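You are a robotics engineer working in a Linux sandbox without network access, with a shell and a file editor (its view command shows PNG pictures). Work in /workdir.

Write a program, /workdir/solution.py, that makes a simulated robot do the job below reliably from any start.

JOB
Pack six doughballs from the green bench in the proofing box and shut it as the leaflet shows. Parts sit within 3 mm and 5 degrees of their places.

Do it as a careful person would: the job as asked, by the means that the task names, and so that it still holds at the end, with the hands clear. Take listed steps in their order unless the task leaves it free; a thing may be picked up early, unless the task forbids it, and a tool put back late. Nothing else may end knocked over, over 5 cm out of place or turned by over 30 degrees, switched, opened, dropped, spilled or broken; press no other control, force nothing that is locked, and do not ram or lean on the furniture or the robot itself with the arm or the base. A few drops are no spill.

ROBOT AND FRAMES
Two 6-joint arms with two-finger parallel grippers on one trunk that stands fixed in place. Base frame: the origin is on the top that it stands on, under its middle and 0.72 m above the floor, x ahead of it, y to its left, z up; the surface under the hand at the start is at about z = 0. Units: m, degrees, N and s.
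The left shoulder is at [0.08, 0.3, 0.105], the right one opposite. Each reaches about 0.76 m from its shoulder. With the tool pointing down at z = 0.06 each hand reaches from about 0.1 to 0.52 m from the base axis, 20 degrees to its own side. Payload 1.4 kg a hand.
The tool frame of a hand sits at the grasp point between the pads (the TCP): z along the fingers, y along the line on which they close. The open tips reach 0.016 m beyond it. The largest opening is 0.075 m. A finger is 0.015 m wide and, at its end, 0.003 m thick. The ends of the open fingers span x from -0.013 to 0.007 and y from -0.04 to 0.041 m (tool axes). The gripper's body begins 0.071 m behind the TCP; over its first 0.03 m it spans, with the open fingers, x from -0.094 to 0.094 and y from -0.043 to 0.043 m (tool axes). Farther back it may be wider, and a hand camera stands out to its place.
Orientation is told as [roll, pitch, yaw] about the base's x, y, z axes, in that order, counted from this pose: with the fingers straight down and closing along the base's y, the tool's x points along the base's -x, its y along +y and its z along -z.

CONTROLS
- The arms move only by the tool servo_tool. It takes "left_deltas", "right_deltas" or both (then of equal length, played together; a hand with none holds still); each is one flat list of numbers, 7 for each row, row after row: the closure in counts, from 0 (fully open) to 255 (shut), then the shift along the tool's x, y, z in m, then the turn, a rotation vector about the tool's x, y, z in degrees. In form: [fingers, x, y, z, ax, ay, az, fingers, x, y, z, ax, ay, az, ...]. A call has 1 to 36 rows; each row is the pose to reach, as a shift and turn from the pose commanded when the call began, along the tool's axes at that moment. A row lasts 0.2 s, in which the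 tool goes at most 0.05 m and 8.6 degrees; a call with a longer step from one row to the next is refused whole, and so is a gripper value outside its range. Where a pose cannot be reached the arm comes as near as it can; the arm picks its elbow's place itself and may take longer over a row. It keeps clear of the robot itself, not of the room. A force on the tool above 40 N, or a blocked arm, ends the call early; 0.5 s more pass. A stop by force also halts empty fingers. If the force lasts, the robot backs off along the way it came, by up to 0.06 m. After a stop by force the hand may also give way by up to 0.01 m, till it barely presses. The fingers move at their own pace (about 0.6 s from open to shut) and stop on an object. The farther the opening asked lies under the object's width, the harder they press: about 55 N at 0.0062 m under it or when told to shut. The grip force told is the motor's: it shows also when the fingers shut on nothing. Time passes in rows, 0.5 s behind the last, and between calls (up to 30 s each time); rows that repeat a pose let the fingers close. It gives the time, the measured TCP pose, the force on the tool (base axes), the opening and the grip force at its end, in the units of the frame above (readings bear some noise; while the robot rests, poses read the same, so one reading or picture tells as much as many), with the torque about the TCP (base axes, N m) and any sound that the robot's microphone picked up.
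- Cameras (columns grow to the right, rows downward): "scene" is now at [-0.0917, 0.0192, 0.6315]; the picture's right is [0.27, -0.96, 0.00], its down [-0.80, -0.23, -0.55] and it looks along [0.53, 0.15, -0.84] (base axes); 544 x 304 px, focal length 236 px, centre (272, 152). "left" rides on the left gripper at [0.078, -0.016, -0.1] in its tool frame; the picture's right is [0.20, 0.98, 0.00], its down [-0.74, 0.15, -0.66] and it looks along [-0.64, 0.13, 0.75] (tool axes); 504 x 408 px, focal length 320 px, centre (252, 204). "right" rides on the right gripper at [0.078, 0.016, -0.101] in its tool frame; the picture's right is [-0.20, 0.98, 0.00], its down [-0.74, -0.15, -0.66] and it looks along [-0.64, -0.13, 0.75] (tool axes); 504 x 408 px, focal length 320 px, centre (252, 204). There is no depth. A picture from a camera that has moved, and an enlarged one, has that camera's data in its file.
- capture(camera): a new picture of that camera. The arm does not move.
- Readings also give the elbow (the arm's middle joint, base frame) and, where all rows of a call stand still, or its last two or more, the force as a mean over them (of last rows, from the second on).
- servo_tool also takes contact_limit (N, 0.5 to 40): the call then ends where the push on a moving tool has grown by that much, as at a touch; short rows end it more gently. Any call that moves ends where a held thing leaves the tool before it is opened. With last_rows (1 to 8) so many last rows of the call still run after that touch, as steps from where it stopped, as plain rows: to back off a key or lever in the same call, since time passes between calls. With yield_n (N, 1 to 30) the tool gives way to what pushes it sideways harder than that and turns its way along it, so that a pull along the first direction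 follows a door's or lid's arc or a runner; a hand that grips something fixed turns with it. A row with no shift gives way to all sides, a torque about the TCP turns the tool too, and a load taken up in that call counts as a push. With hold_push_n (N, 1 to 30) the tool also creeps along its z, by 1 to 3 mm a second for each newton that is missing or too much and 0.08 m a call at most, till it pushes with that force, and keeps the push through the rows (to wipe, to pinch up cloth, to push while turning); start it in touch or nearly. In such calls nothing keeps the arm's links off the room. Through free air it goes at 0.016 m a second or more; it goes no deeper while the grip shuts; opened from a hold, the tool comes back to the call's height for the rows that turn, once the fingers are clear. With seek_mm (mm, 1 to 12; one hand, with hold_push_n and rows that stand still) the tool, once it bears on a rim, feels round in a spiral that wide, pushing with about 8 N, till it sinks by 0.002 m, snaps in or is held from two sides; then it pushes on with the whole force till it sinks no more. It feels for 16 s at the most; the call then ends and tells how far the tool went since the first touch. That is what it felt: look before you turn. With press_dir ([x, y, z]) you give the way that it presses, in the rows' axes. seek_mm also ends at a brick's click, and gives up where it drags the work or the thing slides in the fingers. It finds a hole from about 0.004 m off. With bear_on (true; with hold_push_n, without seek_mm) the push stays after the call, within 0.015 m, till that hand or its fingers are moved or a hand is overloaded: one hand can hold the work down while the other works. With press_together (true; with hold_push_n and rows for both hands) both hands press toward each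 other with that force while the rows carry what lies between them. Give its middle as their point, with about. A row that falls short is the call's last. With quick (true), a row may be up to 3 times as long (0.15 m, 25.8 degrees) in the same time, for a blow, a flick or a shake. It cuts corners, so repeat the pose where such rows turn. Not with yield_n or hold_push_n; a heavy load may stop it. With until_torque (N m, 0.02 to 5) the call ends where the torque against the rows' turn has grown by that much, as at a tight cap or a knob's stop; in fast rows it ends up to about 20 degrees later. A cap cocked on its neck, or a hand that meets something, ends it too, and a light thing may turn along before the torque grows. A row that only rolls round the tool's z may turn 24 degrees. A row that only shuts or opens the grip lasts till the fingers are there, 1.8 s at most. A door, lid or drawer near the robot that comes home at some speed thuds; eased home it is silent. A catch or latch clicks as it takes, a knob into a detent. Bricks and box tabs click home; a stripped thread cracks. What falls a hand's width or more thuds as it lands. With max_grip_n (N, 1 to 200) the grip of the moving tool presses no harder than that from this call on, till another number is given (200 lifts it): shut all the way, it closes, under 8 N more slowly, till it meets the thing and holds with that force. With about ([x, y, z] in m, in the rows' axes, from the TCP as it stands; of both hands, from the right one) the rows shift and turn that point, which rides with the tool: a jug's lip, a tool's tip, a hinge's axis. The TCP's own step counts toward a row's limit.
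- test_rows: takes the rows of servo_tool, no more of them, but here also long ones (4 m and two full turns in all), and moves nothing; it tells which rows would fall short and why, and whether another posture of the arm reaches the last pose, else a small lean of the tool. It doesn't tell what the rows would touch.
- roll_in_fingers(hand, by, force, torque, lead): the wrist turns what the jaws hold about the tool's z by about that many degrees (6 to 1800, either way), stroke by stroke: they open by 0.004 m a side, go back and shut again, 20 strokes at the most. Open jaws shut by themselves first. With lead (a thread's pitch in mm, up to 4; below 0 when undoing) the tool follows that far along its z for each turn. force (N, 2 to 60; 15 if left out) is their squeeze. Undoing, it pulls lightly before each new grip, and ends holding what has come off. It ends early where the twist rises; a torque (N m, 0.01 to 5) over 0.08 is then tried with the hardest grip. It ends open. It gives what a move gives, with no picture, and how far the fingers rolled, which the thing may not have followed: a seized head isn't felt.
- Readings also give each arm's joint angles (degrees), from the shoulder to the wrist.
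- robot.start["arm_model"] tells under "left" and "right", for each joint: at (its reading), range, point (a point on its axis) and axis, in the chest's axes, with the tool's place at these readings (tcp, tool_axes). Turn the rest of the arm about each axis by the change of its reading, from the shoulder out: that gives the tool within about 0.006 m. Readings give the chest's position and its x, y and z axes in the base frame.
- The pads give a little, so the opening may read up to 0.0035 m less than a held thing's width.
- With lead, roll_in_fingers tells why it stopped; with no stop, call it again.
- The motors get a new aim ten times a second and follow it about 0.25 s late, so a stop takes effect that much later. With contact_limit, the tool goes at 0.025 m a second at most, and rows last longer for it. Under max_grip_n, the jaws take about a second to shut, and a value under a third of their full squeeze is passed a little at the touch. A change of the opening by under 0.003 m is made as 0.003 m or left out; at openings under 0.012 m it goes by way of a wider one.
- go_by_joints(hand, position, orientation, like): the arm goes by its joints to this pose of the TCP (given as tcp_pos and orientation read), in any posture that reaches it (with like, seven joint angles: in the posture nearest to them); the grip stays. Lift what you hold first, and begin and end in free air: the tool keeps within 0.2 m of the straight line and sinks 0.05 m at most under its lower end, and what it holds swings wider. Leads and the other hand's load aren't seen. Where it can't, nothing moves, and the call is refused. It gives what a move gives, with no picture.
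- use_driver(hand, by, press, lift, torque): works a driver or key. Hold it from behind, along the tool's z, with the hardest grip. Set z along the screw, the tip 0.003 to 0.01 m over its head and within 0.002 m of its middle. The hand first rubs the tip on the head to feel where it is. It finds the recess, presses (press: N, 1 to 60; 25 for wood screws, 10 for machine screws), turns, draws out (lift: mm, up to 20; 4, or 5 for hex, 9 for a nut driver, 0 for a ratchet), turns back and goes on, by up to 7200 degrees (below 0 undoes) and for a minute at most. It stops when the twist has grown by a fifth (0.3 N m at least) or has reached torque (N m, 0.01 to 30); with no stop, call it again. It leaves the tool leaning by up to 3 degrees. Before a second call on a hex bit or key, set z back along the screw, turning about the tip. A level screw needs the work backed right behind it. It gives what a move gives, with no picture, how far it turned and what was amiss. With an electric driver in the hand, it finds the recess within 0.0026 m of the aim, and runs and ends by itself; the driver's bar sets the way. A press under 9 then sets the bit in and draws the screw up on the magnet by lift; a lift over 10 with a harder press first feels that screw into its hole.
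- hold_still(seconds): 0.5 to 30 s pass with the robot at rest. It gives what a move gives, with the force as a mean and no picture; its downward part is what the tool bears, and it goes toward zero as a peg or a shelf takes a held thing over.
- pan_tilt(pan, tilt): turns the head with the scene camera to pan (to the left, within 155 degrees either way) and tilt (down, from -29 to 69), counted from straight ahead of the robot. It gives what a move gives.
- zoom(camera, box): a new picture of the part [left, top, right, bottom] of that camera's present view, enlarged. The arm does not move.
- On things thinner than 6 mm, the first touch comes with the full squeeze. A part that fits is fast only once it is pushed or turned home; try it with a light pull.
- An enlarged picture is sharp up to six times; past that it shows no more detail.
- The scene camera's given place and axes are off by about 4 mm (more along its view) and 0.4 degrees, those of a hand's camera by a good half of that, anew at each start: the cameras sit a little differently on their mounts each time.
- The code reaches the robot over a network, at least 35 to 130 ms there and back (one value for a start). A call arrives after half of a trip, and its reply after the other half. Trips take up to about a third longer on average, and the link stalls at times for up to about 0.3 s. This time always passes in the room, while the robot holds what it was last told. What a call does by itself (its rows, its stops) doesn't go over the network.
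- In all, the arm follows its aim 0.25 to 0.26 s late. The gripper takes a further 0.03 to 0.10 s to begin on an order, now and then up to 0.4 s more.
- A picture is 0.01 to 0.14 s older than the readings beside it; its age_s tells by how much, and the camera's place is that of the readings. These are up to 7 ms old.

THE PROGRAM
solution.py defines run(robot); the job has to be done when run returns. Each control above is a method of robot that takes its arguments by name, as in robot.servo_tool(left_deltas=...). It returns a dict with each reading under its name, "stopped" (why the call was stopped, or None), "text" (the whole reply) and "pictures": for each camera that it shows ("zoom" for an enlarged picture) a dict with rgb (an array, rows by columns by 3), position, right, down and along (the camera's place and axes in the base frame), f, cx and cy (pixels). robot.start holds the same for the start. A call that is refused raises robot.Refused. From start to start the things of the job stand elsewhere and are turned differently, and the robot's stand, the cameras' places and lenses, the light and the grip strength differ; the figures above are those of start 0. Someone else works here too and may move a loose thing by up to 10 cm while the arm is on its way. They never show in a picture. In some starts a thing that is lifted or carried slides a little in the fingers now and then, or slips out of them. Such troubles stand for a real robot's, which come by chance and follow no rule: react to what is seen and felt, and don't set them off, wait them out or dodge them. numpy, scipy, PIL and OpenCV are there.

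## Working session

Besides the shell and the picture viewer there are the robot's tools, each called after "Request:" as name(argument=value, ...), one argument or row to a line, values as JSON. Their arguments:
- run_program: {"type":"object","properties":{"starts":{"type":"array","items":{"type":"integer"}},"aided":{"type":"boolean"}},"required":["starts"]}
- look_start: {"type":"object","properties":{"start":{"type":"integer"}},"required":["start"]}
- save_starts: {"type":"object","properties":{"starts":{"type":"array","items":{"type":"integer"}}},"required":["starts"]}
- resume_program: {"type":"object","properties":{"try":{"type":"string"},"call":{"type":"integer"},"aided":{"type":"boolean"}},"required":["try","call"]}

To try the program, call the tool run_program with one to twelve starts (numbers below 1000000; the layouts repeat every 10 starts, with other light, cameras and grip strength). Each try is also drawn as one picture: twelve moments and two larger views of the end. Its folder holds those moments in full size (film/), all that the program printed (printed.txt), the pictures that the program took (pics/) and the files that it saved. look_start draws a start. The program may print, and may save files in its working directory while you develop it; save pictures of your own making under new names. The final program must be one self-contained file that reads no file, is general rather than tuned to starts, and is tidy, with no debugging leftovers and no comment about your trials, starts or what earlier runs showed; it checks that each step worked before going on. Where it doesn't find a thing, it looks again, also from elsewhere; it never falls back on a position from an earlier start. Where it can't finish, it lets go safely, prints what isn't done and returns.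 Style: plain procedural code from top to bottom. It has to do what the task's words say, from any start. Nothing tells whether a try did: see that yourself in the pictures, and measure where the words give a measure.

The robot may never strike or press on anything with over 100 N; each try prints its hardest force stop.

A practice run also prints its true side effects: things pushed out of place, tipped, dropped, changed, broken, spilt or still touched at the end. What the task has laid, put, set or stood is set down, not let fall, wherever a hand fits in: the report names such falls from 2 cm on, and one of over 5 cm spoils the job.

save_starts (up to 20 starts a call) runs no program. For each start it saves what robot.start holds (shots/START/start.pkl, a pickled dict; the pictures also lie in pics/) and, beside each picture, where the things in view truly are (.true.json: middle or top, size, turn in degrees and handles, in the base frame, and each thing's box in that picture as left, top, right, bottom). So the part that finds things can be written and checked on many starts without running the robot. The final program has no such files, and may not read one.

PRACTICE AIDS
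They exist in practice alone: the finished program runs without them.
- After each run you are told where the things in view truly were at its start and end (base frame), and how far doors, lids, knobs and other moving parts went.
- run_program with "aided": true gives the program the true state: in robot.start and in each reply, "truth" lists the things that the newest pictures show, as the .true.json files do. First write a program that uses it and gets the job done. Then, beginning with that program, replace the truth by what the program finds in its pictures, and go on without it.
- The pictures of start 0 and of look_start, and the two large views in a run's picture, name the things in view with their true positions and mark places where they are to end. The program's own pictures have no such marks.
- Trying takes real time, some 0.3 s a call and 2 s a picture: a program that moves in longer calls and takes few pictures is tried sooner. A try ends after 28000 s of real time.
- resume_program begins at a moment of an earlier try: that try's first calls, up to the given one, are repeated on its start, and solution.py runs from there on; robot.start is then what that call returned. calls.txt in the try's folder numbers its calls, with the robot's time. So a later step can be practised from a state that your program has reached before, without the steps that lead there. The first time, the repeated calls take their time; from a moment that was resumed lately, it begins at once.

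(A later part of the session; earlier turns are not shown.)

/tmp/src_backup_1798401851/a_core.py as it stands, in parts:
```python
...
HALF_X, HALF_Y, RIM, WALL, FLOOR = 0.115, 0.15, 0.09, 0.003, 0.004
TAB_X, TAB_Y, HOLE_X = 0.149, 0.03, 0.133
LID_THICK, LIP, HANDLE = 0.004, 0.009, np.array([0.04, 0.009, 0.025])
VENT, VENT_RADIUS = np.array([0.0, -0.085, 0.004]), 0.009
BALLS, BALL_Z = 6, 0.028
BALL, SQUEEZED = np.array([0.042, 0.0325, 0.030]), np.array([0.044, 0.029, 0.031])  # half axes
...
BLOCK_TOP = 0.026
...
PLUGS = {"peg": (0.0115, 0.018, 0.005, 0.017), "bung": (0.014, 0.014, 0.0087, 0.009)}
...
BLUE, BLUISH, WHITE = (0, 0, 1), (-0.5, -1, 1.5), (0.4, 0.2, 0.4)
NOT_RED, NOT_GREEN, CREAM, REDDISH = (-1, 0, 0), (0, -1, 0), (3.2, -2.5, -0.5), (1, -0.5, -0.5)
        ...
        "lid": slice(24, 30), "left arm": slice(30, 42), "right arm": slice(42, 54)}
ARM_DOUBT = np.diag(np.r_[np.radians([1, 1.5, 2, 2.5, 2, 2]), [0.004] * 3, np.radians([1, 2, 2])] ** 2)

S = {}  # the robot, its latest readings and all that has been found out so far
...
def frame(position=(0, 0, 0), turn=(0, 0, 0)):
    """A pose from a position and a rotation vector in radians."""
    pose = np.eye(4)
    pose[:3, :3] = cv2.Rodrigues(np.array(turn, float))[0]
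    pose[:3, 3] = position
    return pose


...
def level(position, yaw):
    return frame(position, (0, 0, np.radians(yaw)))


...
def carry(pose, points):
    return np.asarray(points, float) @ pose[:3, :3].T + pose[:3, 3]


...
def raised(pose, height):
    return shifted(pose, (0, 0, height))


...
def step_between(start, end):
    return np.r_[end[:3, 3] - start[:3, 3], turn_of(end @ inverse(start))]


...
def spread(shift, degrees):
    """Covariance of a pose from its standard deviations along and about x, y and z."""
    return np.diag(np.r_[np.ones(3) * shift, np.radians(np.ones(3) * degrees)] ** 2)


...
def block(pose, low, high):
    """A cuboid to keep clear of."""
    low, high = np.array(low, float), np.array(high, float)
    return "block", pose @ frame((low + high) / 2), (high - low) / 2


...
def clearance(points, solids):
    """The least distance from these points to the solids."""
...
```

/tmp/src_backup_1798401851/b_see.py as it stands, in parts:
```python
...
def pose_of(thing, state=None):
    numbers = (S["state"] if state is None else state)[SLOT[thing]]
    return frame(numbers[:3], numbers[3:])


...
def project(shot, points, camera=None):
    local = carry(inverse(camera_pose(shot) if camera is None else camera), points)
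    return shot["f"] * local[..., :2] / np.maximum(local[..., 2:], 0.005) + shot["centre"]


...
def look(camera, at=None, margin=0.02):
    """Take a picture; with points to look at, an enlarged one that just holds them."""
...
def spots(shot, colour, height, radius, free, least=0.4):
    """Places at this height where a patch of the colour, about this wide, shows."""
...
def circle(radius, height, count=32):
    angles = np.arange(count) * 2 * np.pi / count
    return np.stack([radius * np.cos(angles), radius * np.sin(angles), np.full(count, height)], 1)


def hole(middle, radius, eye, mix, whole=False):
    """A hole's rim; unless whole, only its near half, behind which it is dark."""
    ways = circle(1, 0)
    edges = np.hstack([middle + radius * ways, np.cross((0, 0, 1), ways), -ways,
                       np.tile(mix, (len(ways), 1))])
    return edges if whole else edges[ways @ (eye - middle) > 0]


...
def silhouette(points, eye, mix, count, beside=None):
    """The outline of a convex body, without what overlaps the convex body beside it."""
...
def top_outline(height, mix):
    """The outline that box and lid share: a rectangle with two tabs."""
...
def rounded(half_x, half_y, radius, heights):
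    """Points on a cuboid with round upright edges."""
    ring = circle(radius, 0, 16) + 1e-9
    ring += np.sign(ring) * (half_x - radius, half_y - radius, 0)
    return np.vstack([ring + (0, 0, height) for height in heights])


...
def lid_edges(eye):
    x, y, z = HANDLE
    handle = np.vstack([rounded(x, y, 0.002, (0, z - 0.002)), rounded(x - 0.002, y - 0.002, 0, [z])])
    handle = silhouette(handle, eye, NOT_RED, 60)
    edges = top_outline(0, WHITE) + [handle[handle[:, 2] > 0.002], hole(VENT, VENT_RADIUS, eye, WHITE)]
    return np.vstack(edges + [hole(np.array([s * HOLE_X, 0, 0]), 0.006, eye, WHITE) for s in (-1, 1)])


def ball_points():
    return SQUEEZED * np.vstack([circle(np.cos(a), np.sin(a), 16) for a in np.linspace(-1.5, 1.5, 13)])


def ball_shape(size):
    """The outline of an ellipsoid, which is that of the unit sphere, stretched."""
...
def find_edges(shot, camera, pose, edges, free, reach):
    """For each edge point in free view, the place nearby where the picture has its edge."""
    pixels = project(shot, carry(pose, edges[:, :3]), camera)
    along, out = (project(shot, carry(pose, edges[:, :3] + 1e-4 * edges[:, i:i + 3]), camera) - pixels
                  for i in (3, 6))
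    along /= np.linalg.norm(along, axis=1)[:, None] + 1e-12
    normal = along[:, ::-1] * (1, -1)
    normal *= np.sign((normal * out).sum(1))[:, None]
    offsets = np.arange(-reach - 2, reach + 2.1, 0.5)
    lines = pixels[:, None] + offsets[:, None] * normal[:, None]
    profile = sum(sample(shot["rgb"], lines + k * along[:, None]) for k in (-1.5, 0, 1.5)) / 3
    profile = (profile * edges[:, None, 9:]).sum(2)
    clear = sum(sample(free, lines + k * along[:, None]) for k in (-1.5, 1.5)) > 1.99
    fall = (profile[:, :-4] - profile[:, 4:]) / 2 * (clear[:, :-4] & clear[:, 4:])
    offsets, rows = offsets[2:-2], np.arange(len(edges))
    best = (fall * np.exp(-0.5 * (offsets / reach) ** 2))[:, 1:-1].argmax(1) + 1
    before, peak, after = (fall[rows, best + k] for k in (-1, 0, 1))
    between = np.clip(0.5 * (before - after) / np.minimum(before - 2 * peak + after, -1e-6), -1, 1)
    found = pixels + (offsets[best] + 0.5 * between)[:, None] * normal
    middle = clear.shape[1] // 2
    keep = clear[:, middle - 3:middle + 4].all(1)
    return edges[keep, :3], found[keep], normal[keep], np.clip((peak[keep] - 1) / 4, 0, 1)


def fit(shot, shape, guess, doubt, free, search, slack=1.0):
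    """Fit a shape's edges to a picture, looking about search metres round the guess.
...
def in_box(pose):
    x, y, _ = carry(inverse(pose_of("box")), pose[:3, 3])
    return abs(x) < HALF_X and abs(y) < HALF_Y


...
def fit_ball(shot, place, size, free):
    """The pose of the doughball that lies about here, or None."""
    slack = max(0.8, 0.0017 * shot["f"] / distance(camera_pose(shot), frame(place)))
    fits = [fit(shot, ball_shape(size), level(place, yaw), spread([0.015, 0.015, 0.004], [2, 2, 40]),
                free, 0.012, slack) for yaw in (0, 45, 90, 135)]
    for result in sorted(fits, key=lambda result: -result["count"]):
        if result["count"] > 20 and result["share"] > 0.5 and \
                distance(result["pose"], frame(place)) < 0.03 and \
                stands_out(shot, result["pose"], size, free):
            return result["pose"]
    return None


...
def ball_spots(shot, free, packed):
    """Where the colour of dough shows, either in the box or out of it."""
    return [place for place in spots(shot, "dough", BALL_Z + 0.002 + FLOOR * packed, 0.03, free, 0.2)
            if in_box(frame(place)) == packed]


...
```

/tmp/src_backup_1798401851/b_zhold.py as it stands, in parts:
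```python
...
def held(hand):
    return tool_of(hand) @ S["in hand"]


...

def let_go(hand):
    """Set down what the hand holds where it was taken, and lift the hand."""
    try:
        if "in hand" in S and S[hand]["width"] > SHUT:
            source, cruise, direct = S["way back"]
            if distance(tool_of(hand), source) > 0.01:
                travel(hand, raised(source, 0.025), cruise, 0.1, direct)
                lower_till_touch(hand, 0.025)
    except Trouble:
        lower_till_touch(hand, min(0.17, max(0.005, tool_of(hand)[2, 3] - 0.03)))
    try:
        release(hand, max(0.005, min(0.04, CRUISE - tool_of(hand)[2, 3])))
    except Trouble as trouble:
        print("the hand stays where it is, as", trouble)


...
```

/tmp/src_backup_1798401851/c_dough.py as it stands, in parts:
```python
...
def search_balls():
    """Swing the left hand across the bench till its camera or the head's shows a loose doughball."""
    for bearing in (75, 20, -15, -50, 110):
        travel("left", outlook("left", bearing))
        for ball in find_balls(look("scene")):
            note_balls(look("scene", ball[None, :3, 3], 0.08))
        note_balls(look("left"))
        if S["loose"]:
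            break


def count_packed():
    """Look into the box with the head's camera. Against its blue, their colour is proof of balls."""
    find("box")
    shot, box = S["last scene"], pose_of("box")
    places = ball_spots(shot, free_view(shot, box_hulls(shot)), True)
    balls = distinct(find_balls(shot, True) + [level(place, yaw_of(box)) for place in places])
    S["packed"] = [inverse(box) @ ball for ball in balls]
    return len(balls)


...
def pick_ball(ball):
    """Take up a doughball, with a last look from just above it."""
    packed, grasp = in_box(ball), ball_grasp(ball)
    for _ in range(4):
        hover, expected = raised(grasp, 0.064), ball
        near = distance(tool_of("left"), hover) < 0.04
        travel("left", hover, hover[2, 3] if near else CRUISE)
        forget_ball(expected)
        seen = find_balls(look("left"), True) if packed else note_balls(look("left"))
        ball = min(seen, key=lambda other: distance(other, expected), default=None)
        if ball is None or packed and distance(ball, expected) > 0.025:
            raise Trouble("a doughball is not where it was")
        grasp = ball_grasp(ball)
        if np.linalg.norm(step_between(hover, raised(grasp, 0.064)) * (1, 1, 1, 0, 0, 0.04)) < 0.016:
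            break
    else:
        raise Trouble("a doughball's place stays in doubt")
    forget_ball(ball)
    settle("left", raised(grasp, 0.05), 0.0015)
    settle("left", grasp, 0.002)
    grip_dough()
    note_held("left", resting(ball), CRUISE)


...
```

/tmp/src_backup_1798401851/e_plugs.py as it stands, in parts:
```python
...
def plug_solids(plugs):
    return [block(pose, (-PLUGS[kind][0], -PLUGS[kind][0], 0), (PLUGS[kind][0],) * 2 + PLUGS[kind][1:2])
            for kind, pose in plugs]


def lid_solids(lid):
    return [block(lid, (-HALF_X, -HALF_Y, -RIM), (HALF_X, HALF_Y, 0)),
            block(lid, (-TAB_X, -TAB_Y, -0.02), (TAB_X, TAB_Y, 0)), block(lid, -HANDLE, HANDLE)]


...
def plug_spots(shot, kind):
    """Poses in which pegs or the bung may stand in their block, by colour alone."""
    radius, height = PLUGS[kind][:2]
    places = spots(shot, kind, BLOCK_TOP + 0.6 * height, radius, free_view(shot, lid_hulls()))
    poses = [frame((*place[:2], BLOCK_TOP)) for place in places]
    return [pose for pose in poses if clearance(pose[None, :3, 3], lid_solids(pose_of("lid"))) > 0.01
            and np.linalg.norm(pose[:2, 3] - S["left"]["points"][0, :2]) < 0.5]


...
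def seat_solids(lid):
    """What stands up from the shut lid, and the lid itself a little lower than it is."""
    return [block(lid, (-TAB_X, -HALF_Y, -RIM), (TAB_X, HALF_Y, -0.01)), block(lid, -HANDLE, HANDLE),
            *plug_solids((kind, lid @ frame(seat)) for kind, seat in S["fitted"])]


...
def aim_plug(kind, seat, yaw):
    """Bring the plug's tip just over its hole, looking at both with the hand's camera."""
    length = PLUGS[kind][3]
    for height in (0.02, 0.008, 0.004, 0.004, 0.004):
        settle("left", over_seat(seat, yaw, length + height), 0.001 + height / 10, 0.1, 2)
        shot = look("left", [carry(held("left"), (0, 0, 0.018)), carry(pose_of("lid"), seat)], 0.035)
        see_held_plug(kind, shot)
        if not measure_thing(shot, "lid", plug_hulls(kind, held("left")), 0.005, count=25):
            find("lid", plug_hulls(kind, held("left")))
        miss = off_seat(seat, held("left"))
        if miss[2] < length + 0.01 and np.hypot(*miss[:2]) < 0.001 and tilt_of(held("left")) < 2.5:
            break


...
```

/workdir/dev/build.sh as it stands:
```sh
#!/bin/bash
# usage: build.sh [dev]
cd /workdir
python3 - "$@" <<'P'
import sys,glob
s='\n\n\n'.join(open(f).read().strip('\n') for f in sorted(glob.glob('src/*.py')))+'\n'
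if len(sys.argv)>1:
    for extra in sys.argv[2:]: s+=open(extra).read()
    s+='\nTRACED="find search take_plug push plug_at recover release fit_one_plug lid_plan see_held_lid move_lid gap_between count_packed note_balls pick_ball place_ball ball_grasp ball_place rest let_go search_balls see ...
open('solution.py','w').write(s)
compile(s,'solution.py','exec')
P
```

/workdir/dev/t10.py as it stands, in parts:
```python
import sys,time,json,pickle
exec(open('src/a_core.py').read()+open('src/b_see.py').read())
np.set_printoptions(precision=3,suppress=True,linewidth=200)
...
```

View /workdir/pics/a.png

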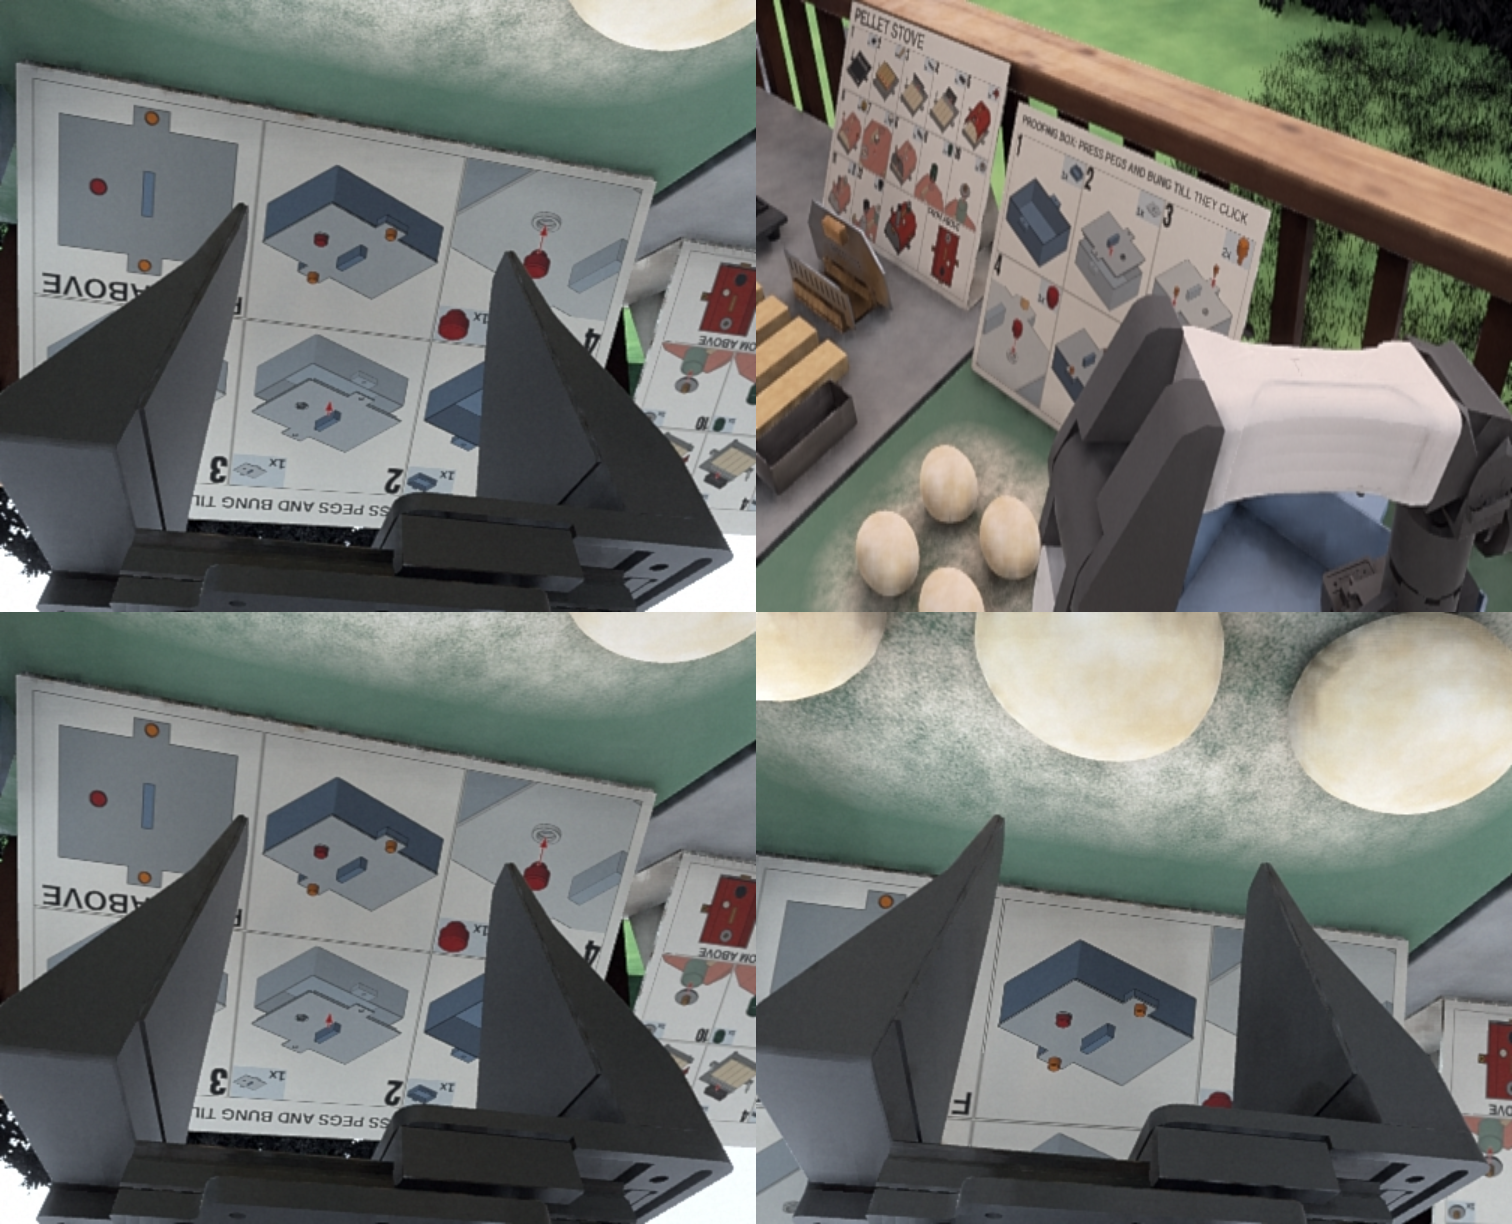

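```bash
cd /workdir && python3 - <<'P'
import re
def rep(f,a,b):
    s=open(f).read(); assert s.count(a)==1,(f,a,s.count(a)); open(f,'w').write(s.replace(a,b))
A,B,H,C,E='src/a_core.py','src/b_see.py','src/b_zhold.py','src/c_dough.py','src/e_plugs.py'
rep(A,'''ARM_DOUBT = np.diag(np.r_[np.radians([1, 1.5, 2, 2.5, 2, 2]), [0.004] * 3, np.radians([1, 2, 2])] ** 2)''',
'''ARM_DOUBT = np.diag(np.r_[np.radians([1, 1.5, 2, 2.5, 2, 2]), [0.004] * 3,
                          np.radians([1, 2, 2])] ** 2)''')
rep(B,'''    handle = np.vstack([rounded(x, y, 0.002, (0, z - 0.002)), rounded(x - 0.002, y - 0.002, 0, [z])])
    handle = silhouette(handle, eye, NOT_RED, 60)
    edges = top_outline(0, WHITE) + [handle[handle[:, 2] > 0.002], hole(VENT, VENT_RADIUS, eye, WHITE)]
    return np.vstack(edges + [hole(np.array([s * HOLE_X, 0, 0]), 0.006, eye, WHITE) for s in (-1, 1)])
''','''    body = np.vstack([rounded(x, y, 0.002, (0, z - 0.002)), rounded(x - 0.002, y - 0.002, 0, [z])])
    handle = silhouette(body, eye, NOT_RED, 60)
    holes = [hole(VENT, VENT_RADIUS, eye, WHITE)]
    holes += [hole(np.array([s * HOLE_X, 0, 0]), 0.006, eye, WHITE) for s in (-1, 1)]
    return np.vstack(top_outline(0, WHITE) + [handle[handle[:, 2] > 0.002]] + holes)
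''')
rep(B,'''    return SQUEEZED * np.vstack([circle(np.cos(a), np.sin(a), 16) for a in np.linspace(-1.5, 1.5, 13)])
''','''    rings = [circle(np.cos(angle), np.sin(angle), 16) for angle in np.linspace(-1.5, 1.5, 13)]
    return SQUEEZED * np.vstack(rings)
''')
rep(B,'''    along, out = (project(shot, carry(pose, edges[:, :3] + 1e-4 * edges[:, i:i + 3]), camera) - pixels
                  for i in (3, 6))
''','''    along, out = (project(shot, carry(pose, edges[:, :3] + 1e-4 * ways), camera) - pixels
                  for ways in (edges[:, 3:6], edges[:, 6:9]))
''')
rep(B,'''    fits = [fit(shot, ball_shape(size), level(place, yaw), spread([0.015, 0.015, 0.004], [2, 2, 40]),
                free, 0.012, slack) for yaw in (0, 45, 90, 135)]
''','''    doubt = spread([0.015, 0.015, 0.004], [2, 2, 40])
    fits = [fit(shot, ball_shape(size), level(place, yaw), doubt, free, 0.012, slack)
            for yaw in (0, 45, 90, 135)]
''')
rep(B,'''    return [place for place in spots(shot, "dough", BALL_Z + 0.002 + FLOOR * packed, 0.03, free, 0.2)
            if in_box(frame(place)) == packed]
''','''    places = spots(shot, "dough", BALL_Z + 0.002 + FLOOR * packed, 0.03, free, 0.2)
    return [place for place in places if in_box(frame(place)) == packed]
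''')
rep(H,'''    let_go(hand)



# ----''','''    let_go(hand)


# ----''')
rep(C,'"""Swing the left hand across the bench till its camera or the head\'s shows a loose doughball."""','"""Swing the left hand over the bench till its camera or the head\'s shows a loose ball."""')
rep(C,'"""Look into the box with the head\'s camera. Against its blue, their colour is proof of balls."""','"""Count the balls in the box with the head\'s camera. Against its blue, colour is enough."""')
rep(C,'''        if np.linalg.norm(step_between(hover, raised(grasp, 0.064)) * (1, 1, 1, 0, 0, 0.04)) < 0.016:
''','''        change = step_between(hover, raised(grasp, 0.064))
        if np.linalg.norm(change * (1, 1, 1, 0, 0, 0.04)) < 0.016:
''')
rep(E,'''    return [block(pose, (-PLUGS[kind][0], -PLUGS[kind][0], 0), (PLUGS[kind][0],) * 2 + PLUGS[kind][1:2])
            for kind, pose in plugs]
''','''    solids = []
    for kind, pose in plugs:
        radius, height = PLUGS[kind][:2]
        solids.append(block(pose, (-radius, -radius, 0), (radius, radius, height)))
    return solids
''')
rep(E,'''    poses = [frame((*place[:2], BLOCK_TOP)) for place in places]
    return [pose for pose in poses if clearance(pose[None, :3, 3], lid_solids(pose_of("lid"))) > 0.01
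            and np.linalg.norm(pose[:2, 3] - S["left"]["points"][0, :2]) < 0.5]
''','''    poses, solids = [frame((*place[:2], BLOCK_TOP)) for place in places], lid_solids(pose_of("lid"))
    return [pose for pose in poses if clearance(pose[None, :3, 3], solids) > 0.01
            and np.linalg.norm(pose[:2, 3] - S["left"]["points"][0, :2]) < 0.5]
''')
rep(E,'''    return [block(lid, (-TAB_X, -HALF_Y, -RIM), (TAB_X, HALF_Y, -0.01)), block(lid, -HANDLE, HANDLE),
            *plug_solids((kind, lid @ frame(seat)) for kind, seat in S["fitted"])]
''','''    fitted = plug_solids((kind, lid @ frame(seat)) for kind, seat in S["fitted"])
    return fitted + [block(lid, -HANDLE, HANDLE),
                     block(lid, (-TAB_X, -HALF_Y, -RIM), (TAB_X, HALF_Y, -0.01))]
''')
rep(E,'''        shot = look("left", [carry(held("left"), (0, 0, 0.018)), carry(pose_of("lid"), seat)], 0.035)
''','''        both = [carry(held("left"), (0, 0, 0.018)), carry(pose_of("lid"), seat)]
        shot = look("left", both, 0.035)
''')
P
dev/build.sh; awk 'length>100{print FILENAME": "FNR": "length}' src/*.py; wc -l solution.py
```

```text
1687 solution.py
```

Request:
run_program(
  starts=[2000,2001,2002,2003,2004],
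)

```text
start 2000: the program ran to its end; ended at 366 s after 280 calls; force stops 0; side effects: none; picture: runs/043_start2000/film.png
truly, at the start (base frame, m): doughball middle [0.209, 0.512, 0.028]; proofing box top [0.41, 0.16, 0.004], turned -93.0 degrees; doughball middle [0.307, 0.624, 0.028]; doughball middle [0.307, 0.398, 0.028]; doughball middle [0.209, 0.624, 0.028]; doughball middle [0.209, 0.399, 0.028]; proofing box middle [0.41, 0.16, 0.045], turned -93.0 degrees; proofing box lid middle [0.355, -0.183, 0.019], turned -87.0 degrees; vent bung middle [0.129, 0.093, 0.029], turned 161.0 degrees; locking peg middle [0.173, 0.215, 0.027], turned 161.0 degrees; locking peg middle [0.151, 0.154, 0.027], turned 161.0 degrees; red towel middle [0.299, -0.548, 0.022], its own corners [[0.256, -0.653, 0.026], [0.387, -0.613, 0.003], [0.309, -0.586, 0.06], [0.2, -0.44, 0.003]], 19% lying open; proofing leaflet middle [0.564, 0.54, 0.133], turned -90.0 degrees; peg block middle [0.151, 0.154, 0.013], turned 161.0 degrees
truly, at the end (base frame, m): doughball middle [0.464, 0.086, 0.032]; proofing box middle [0.41, 0.16, 0.045], turned -93.0 degrees; proofing box lid middle [0.41, 0.16, 0.101], turned -93.0 degrees; vent bung middle [0.406, 0.076, 0.102], turned -162.0 degrees; locking peg middle [0.277, 0.167, 0.095], turned 134.0 degrees; locking peg middle [0.543, 0.154, 0.095], turned 173.0 degrees; red towel middle [0.299, -0.548, 0.022], its own corners [[0.256, -0.653, 0.026], [0.387, -0.613, 0.003], [0.309, -0.586, 0.06], [0.2, -0.44, 0.003]], 19% lying open; peg block middle [0.155, 0.157, 0.013], turned 160.0 degrees; proofing leaflet middle [0.564, 0.54, 0.133], turned -90.0 degrees; fire grate middle [0.243, 0.852, 0.018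], turned 0.0 degrees
Done: six doughballs are in the box; lid, pegs and bung are home.

start 2001: the program ran to its end; ended at 345 s after 268 calls; force stops 0; side effects: none; picture: runs/043_start2001/film.png
truly, at the start (base frame, m): proofing box top [0.4, 0.17, 0.004], turned -90.0 degrees; doughball middle [0.307, 0.51, 0.027]; doughball middle [0.209, 0.512, 0.028]; doughball middle [0.307, 0.624, 0.028]; doughball middle [0.307, 0.398, 0.028]; doughball middle [0.209, 0.624, 0.028]; proofing box middle [0.4, 0.17, 0.045], turned -90.0 degrees; proofing box lid middle [0.405, -0.155, 0.019], turned -88.0 degrees; vent bung middle [0.161, 0.056, 0.029], turned 178.0 degrees; locking peg middle [0.165, 0.186, 0.027], turned 178.0 degrees; locking peg middle [0.163, 0.121, 0.027], turned 178.0 degrees; proofing leaflet middle [0.564, 0.54, 0.133], turned -90.0 degrees; red towel middle [0.299, -0.548, 0.022], its own corners [[0.256, -0.653, 0.026], [0.387, -0.613, 0.003], [0.309, -0.586, 0.06], [0.2, -0.44, 0.003]], 19% lying open; peg block middle [0.163, 0.121, 0.013], turned 178.0 degrees; filler stopper middle [0.475, -0.535, -0.158], turned 180.0 degrees; basil pot middle [0.575, -0.54, -0.122], turned -90.0 degrees
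truly, at the end (base frame, m): doughball middle [0.452, 0.097, 0.032]; proofing box middle [0.4, 0.17, 0.045], turned -90.0 degrees; proofing box lid middle [0.4, 0.17, 0.101], turned -90.0 degrees; vent bung middle [0.4, 0.085, 0.102], turned -147.0 degrees; locking peg middle [0.267, 0.17, 0.095], turned 163.0 degrees; locking peg middle [0.533, 0.17, 0.095], turned -149.0 degrees; red towel middle [0.299, -0.548, 0.022], its own corners [[0.256, -0.653, 0.026], [0.387, -0.613, 0.003], [0.309, -0.586, 0.06], [0.2, -0.44, 0.003]], 19% lying open; peg block middle [0.165, 0.122, 0.013], turned 178.0 degrees; proofing leaflet middle [0.564, 0.54, 0.133], turned -90.0 degrees; fire grate middle [0.243, 0.852, 0.018], turned 0.0 degrees
Done: six doughballs are in the box; lid, pegs and bung are home.

start 2002: the program ran to its end; ended at 358 s after 295 calls; force stops 0; side effects: none; picture: runs/043_start2002/film.png
truly, at the start (base frame, m): doughball middle [0.209, 0.512, 0.028]; proofing box top [0.387, 0.156, 0.004], turned -90.0 degrees; doughball middle [0.307, 0.624, 0.028]; doughball middle [0.307, 0.51, 0.027]; doughball middle [0.307, 0.398, 0.028]; doughball middle [0.209, 0.624, 0.028]; proofing box middle [0.387, 0.156, 0.045], turned -90.0 degrees; proofing box lid middle [0.377, -0.205, 0.019], turned -77.0 degrees; vent bung middle [0.167, 0.099, 0.029], turned -174.0 degrees; locking peg middle [0.153, 0.228, 0.027], turned -174.0 degrees; locking peg middle [0.16, 0.163, 0.027], turned -174.0 degrees; proofing leaflet middle [0.522, 0.538, 0.133], turned -91.0 degrees; red towel middle [0.299, -0.548, 0.022], its own corners [[0.256, -0.653, 0.026], [0.387, -0.613, 0.003], [0.309, -0.586, 0.06], [0.2, -0.44, 0.003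]], 19% lying open; peg block middle [0.16, 0.163, 0.013], turned -174.0 degrees
truly, at the end (base frame, m): doughball middle [0.44, 0.073, 0.032]; proofing box middle [0.386, 0.154, 0.045], turned -90.0 degrees; proofing box lid middle [0.386, 0.155, 0.101], turned -90.0 degrees; vent bung middle [0.385, 0.07, 0.102], turned -148.0 degrees; locking peg middle [0.253, 0.155, 0.095], turned 147.0 degrees; locking peg middle [0.519, 0.154, 0.095], turned -167.0 degrees; red towel middle [0.299, -0.548, 0.022], its own corners [[0.256, -0.653, 0.026], [0.387, -0.613, 0.003], [0.309, -0.586, 0.06], [0.2, -0.44, 0.003]], 19% lying open; peg block middle [0.16, 0.163, 0.013], turned -174.0 degrees; proofing leaflet middle [0.522, 0.538, 0.133], turned -91.0 degrees; fire grate middle [0.243, 0.852, 0.018], turned 0.0 degrees
Done: six doughballs are in the box; lid, pegs and bung are home.

start 2003: the program ran to its end; ended at 333 s after 267 calls; force stops 0; side effects: none; picture: runs/043_start2003/film.png
truly, at the start (base frame, m): doughball middle [0.209, 0.512, 0.028]; proofing box top [0.404, 0.157, 0.004], turned -91.0 degrees; doughball middle [0.209, 0.624, 0.028]; doughball middle [0.307, 0.624, 0.028]; doughball middle [0.307, 0.398, 0.028]; proofing box middle [0.404, 0.157, 0.045], turned -91.0 degrees; proofing box lid middle [0.375, -0.169, 0.019], turned -91.0 degrees; vent bung middle [0.146, 0.035, 0.029], turned 170.0 degrees; locking peg middle [0.169, 0.163, 0.027], turned 170.0 degrees; locking peg middle [0.158, 0.099, 0.027], turned 170.0 degrees; proofing leaflet middle [0.56, 0.536, 0.133], turned -89.0 degrees; red towel middle [0.299, -0.548, 0.022], its own corners [[0.256, -0.653, 0.026], [0.387, -0.613, 0.003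], [0.309, -0.586, 0.06], [0.2, -0.44, 0.003]], 19% lying open; peg block middle [0.158, 0.099, 0.013], turned 170.0 degrees
truly, at the end (base frame, m): doughball middle [0.457, 0.076, 0.032]; proofing box middle [0.404, 0.157, 0.045], turned -91.0 degrees; proofing box lid middle [0.404, 0.157, 0.101], turned -91.0 degrees; vent bung middle [0.402, 0.072, 0.102], turned -153.0 degrees; locking peg middle [0.271, 0.16, 0.095], turned 168.0 degrees; locking peg middle [0.537, 0.153, 0.095], turned -147.0 degrees; red towel middle [0.299, -0.548, 0.022], its own corners [[0.256, -0.653, 0.026], [0.387, -0.613, 0.003], [0.309, -0.586, 0.06], [0.2, -0.44, 0.003]], 19% lying open; proofing leaflet middle [0.56, 0.536, 0.133], turned -89.0 degrees; peg block middle [0.161, 0.098, 0.013], turned 169.0 degrees; fire grate middle [0.243, 0.852, 0.018], turned 0.0 degrees
Done: six doughballs are in the box; lid, pegs and bung are home.

start 2004: the program ran to its end; ended at 349 s after 283 calls; force stops 0; side effects: none; picture: runs/043_start2004/film.png
truly, at the start (base frame, m): doughball middle [0.307, 0.398, 0.028]; proofing box top [0.397, 0.151, 0.004], turned -90.0 degrees; doughball middle [0.307, 0.624, 0.028]; doughball middle [0.209, 0.399, 0.028]; doughball middle [0.209, 0.512, 0.028]; doughball middle [0.209, 0.624, 0.028]; proofing box middle [0.397, 0.151, 0.045], turned -90.0 degrees; proofing box lid middle [0.336, -0.215, 0.019], turned -79.0 degrees; vent bung middle [0.175, 0.061, 0.029], turned -160.0 degrees; locking peg middle [0.132, 0.184, 0.027], turned -160.0 degrees; locking peg middle [0.154, 0.123, 0.027], turned -160.0 degrees; proofing leaflet middle [0.532, 0.54, 0.133], turned -91.0 degrees; red towel middle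 [0.299, -0.548, 0.022], its own corners [[0.256, -0.653, 0.026], [0.387, -0.613, 0.003], [0.309, -0.586, 0.06], [0.2, -0.44, 0.003]], 19% lying open; peg block middle [0.154, 0.123, 0.013], turned -160.0 degrees; filler stopper middle [0.475, -0.535, -0.158], turned 180.0 degrees; basil pot middle [0.575, -0.54, -0.122], turned -90.0 degrees
truly, at the end (base frame, m): doughball middle [0.453, 0.072, 0.032]; proofing box middle [0.397, 0.151, 0.045], turned -90.0 degrees; proofing box lid middle [0.398, 0.151, 0.101], turned -90.0 degrees; vent bung middle [0.397, 0.066, 0.102], turned -133.0 degrees; locking peg middle [0.264, 0.151, 0.095], turned 159.0 degrees; locking peg middle [0.53, 0.151, 0.095], turned -124.0 degrees; red towel middle [0.299, -0.548, 0.022], its own corners [[0.256, -0.653, 0.026], [0.387, -0.613, 0.003], [0.309, -0.586, 0.06], [0.2, -0.44, 0.003]], 19% lying open; proofing leaflet middle [0.532, 0.54, 0.133], turned -91.0 degrees; peg block middle [0.153, 0.118, 0.013], turned -159.0 degrees; fire grate middle [0.243, 0.852, 0.018], turned 0.0 degrees
Done: six doughballs are in the box; lid, pegs and bung are home.
```

View /workdir/runs/043_start2002/film.png

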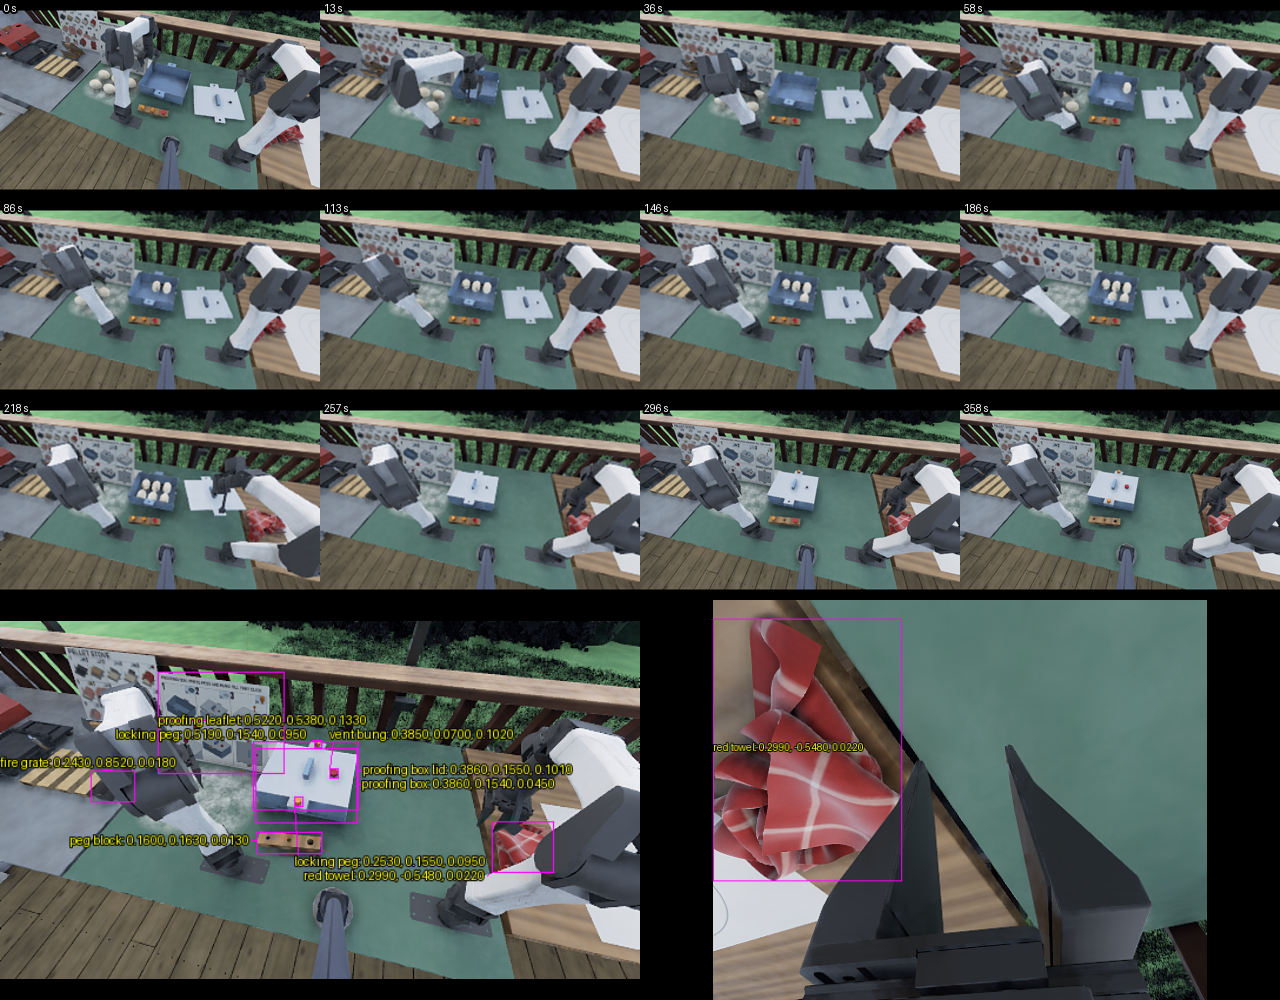

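Request:
run_program(
  starts=[2005,2006,2007,2008,2009],
)

```text
start 2005: the program ran to its end; ended at 329 s after 260 calls; force stops 0; side effects: none; picture: runs/044_start2005/film.png
truly, at the start (base frame, m): doughball middle [0.307, 0.624, 0.028]; proofing box top [0.4, 0.17, 0.004], turned -90.0 degrees; doughball middle [0.209, 0.512, 0.028]; doughball middle [0.209, 0.399, 0.028]; doughball middle [0.209, 0.624, 0.028]; doughball middle [0.307, 0.398, 0.028]; proofing box middle [0.4, 0.17, 0.045], turned -90.0 degrees; proofing box lid middle [0.387, -0.216, 0.019], turned -69.0 degrees; vent bung middle [0.158, 0.064, 0.029], turned 166.0 degrees; locking peg middle [0.189, 0.19, 0.027], turned 166.0 degrees; locking peg middle [0.173, 0.127, 0.027], turned 166.0 degrees; red towel middle [0.299, -0.548, 0.022], its own corners [[0.256, -0.653, 0.026], [0.387, -0.613, 0.003], [0.309, -0.586, 0.06], [0.2, -0.44, 0.003]], 19% lying open; proofing leaflet middle [0.564, 0.54, 0.133], turned -90.0 degrees; peg block middle [0.173, 0.127, 0.013], turned 166.0 degrees; filler stopper middle [0.475, -0.535, -0.158], turned 180.0 degrees; basil pot middle [0.575, -0.54, -0.122], turned -90.0 degrees
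truly, at the end (base frame, m): doughball middle [0.454, 0.096, 0.032]; proofing box middle [0.4, 0.17, 0.045], turned -90.0 degrees; proofing box lid middle [0.4, 0.17, 0.101], turned -90.0 degrees; vent bung middle [0.4, 0.085, 0.102], turned -158.0 degrees; locking peg middle [0.267, 0.17, 0.095], turned 144.0 degrees; locking peg middle [0.533, 0.17, 0.095], turned -162.0 degrees; red towel middle [0.299, -0.548, 0.022], its own corners [[0.256, -0.653, 0.026], [0.387, -0.613, 0.003], [0.309, -0.586, 0.06], [0.2, -0.44, 0.003]], 19% lying open; peg block middle [0.174, 0.127, 0.013], turned 166.0 degrees; proofing leaflet middle [0.564, 0.54, 0.133], turned -90.0 degrees; fire grate middle [0.243, 0.852, 0.018], turned 0.0 degrees
Done: six doughballs are in the box; lid, pegs and bung are home.

start 2006: the program ran to its end; ended at 350 s after 269 calls; force stops 0; side effects: none; picture: runs/044_start2006/film.png
truly, at the start (base frame, m): proofing box top [0.395, 0.167, 0.004], turned -91.0 degrees; doughball middle [0.307, 0.624, 0.028]; doughball middle [0.209, 0.624, 0.028]; doughball middle [0.307, 0.398, 0.028]; doughball middle [0.209, 0.512, 0.028]; proofing box middle [0.395, 0.167, 0.045], turned -91.0 degrees; proofing box lid middle [0.342, -0.166, 0.019], turned -88.0 degrees; vent bung middle [0.14, 0.088, 0.029], turned 161.0 degrees; locking peg middle [0.182, 0.21, 0.027], turned 161.0 degrees; locking peg middle [0.161, 0.149, 0.027], turned 161.0 degrees; red towel middle [0.299, -0.548, 0.022], its own corners [[0.256, -0.653, 0.026], [0.387, -0.613, 0.003], [0.309, -0.586, 0.06], [0.2, -0.44, 0.003]], 19% lying open; peg block middle [0.161, 0.149, 0.013], turned 161.0 degrees; proofing leaflet middle [0.574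, 0.543, 0.133], turned -90.0 degrees; filler stopper middle [0.475, -0.535, -0.158], turned 180.0 degrees; basil pot middle [0.575, -0.54, -0.122], turned -90.0 degrees
truly, at the end (base frame, m): doughball middle [0.449, 0.086, 0.032]; proofing box middle [0.395, 0.167, 0.045], turned -91.0 degrees; proofing box lid middle [0.395, 0.167, 0.101], turned -91.0 degrees; vent bung middle [0.393, 0.082, 0.102], turned -162.0 degrees; locking peg middle [0.262, 0.17, 0.095], turned 134.0 degrees; locking peg middle [0.528, 0.165, 0.095], turned -178.0 degrees; red towel middle [0.299, -0.548, 0.022], its own corners [[0.256, -0.653, 0.026], [0.387, -0.613, 0.003], [0.309, -0.586, 0.06], [0.2, -0.44, 0.003]], 19% lying open; peg block middle [0.161, 0.149, 0.013], turned 161.0 degrees; proofing leaflet middle [0.574, 0.543, 0.133], turned -90.0 degrees; fire grate middle [0.243, 0.852, 0.018], turned 0.0 degrees
Done: six doughballs are in the box; lid, pegs and bung are home.

start 2007: the program ran to its end; ended at 357 s after 278 calls; force stops 0; side effects: none; picture: runs/044_start2007/film.png
truly, at the start (base frame, m): doughball middle [0.307, 0.51, 0.027]; proofing box top [0.428, 0.163, 0.004], turned -91.0 degrees; doughball middle [0.209, 0.512, 0.028]; doughball middle [0.307, 0.624, 0.028]; doughball middle [0.307, 0.398, 0.028]; doughball middle [0.209, 0.624, 0.028]; proofing box middle [0.428, 0.163, 0.045], turned -91.0 degrees; proofing box lid middle [0.348, -0.217, 0.019], turned -95.0 degrees; vent bung middle [0.163, 0.093, 0.029], turned 150.0 degrees; locking peg middle [0.229, 0.206, 0.027], turned 150.0 degrees; locking peg middle [0.196, 0.149, 0.027], turned 150.0 degrees; peg block middle [0.196, 0.149, 0.013],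 turned 150.0 degrees; proofing leaflet middle [0.564, 0.54, 0.133], turned -90.0 degrees; red towel middle [0.299, -0.548, 0.022], its own corners [[0.256, -0.653, 0.026], [0.387, -0.613, 0.003], [0.309, -0.586, 0.06], [0.2, -0.44, 0.003]], 19% lying open
truly, at the end (base frame, m): doughball middle [0.484, 0.088, 0.032]; proofing box middle [0.428, 0.163, 0.045], turned -91.0 degrees; proofing box lid middle [0.428, 0.163, 0.101], turned -91.0 degrees; vent bung middle [0.427, 0.078, 0.102], turned -179.0 degrees; locking peg middle [0.295, 0.165, 0.095], turned 129.0 degrees; locking peg middle [0.561, 0.16, 0.095], turned 160.0 degrees; red towel middle [0.299, -0.548, 0.022], its own corners [[0.256, -0.653, 0.026], [0.387, -0.613, 0.003], [0.309, -0.586, 0.06], [0.2, -0.44, 0.003]], 19% lying open; peg block middle [0.201, 0.152, 0.013], turned 150.0 degrees; proofing leaflet middle [0.564, 0.54, 0.133], turned -90.0 degrees; fire grate middle [0.243, 0.852, 0.018], turned 0.0 degrees
Done: six doughballs are in the box; lid, pegs and bung are home.

start 2008: the program ran to its end; ended at 392 s after 308 calls; force stops 0; side effects: none; picture: runs/044_start2008/film.png
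truly, at the start (base frame, m): doughball middle [0.209, 0.399, 0.028]; proofing box top [0.404, 0.164, 0.004], turned -88.0 degrees; doughball middle [0.209, 0.512, 0.028]; doughball middle [0.307, 0.398, 0.028]; doughball middle [0.209, 0.624, 0.028]; doughball middle [0.307, 0.624, 0.028]; proofing box middle [0.404, 0.164, 0.045], turned -88.0 degrees; proofing box lid middle [0.312, -0.168, 0.019], turned -88.0 degrees; vent bung middle [0.197, 0.051, 0.029], turned -166.0 degrees; locking peg middle [0.165, 0.177, 0.027], turned -166.0 degrees; locking peg middle [0.181, 0.114, 0.027], turned -166.0 degrees; red towel middle [0.299, -0.548, 0.022], its own corners [[0.256, -0.653, 0.026], [0.387, -0.613, 0.003], [0.309, -0.586, 0.06], [0.2, -0.44, 0.003]], 19% lying open; proofing leaflet middle [0.564, 0.54, 0.133], turned -90.0 degrees; peg block middle [0.181, 0.114, 0.013], turned -166.0 degrees; filler stopper middle [0.475, -0.535, -0.158], turned 180.0 degrees; basil pot middle [0.575, -0.54, -0.122], turned -90.0 degrees
truly, at the end (base frame, m): doughball middle [0.462, 0.092, 0.032]; proofing box middle [0.404, 0.164, 0.045], turned -88.0 degrees; proofing box lid middle [0.405, 0.164, 0.101], turned -88.0 degrees; vent bung middle [0.408, 0.079, 0.102], turned -136.0 degrees; locking peg middle [0.272, 0.159, 0.095], turned -179.0 degrees; locking peg middle [0.537, 0.168, 0.095], turned -121.0 degrees; red towel middle [0.299, -0.548, 0.022], its own corners [[0.256, -0.653, 0.026], [0.387, -0.613, 0.003], [0.309, -0.586, 0.06], [0.2, -0.44, 0.003]], 19% lying open; peg block middle [0.181, 0.112, 0.013], turned -166.0 degrees; proofing leaflet middle [0.564, 0.54, 0.133], turned -90.0 degrees; fire grate middle [0.243, 0.852, 0.018], turned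 0.0 degrees
trying again, as the right hand was stopped: stopped in row 4 (right hand): the held thing left the tool; the commanded pose is now the measured one
Done: six doughballs are in the box; lid, pegs and bung are home.

start 2009: the program ran to its end; ended at 343 s after 271 calls; force stops 0; side effects: none; picture: runs/044_start2009/film.png
truly, at the start (base frame, m): proofing box top [0.415, 0.159, 0.004], turned -87.0 degrees; doughball middle [0.307, 0.624, 0.028]; doughball middle [0.209, 0.399, 0.028]; doughball middle [0.307, 0.398, 0.028]; doughball middle [0.209, 0.624, 0.028]; doughball middle [0.209, 0.512, 0.028]; proofing box middle [0.415, 0.159, 0.045], turned -87.0 degrees; proofing box lid middle [0.425, -0.214, 0.019], turned -78.0 degrees; vent bung middle [0.182, 0.123, 0.029], turned 171.0 degrees; locking peg middle [0.202, 0.252, 0.027], turned 171.0 degrees; locking peg middle [0.192, 0.187, 0.027], turned 171.0 degrees; peg block middle [0.192, 0.187, 0.013], turned 171.0 degrees; red towel middle [0.299, -0.548, 0.022], its own corners [[0.256, -0.653, 0.026], [0.387, -0.613, 0.003], [0.309, -0.586, 0.06], [0.2, -0.44, 0.003]], 19% lying open; proofing leaflet middle [0.564, 0.54, 0.133], turned -90.0 degrees; filler stopper middle [0.475, -0.535, -0.158], turned 180.0 degrees; basil pot middle [0.575, -0.54, -0.122], turned -90.0 degrees
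truly, at the end (base frame, m): proofing box middle [0.415, 0.159, 0.045], turned -87.0 degrees; proofing box lid middle [0.415, 0.159, 0.101], turned -87.0 degrees; vent bung middle [0.419, 0.074, 0.102], turned -165.0 degrees; locking peg middle [0.547, 0.166, 0.095], turned 142.0 degrees; locking peg middle [0.282, 0.152, 0.095], turned 159.0 degrees; red towel middle [0.299, -0.548, 0.022], its own corners [[0.256, -0.653, 0.026], [0.387, -0.613, 0.003], [0.309, -0.586, 0.06], [0.2, -0.44, 0.003]], 19% lying open; peg block middle [0.193, 0.187, 0.013], turned 171.0 degrees; proofing leaflet middle [0.564, 0.54, 0.133], turned -90.0 degrees; fire grate middle [0.243, 0.852, 0.018], turned 0.0 degrees
Done: six doughballs are in the box; lid, pegs and bung are home.
```

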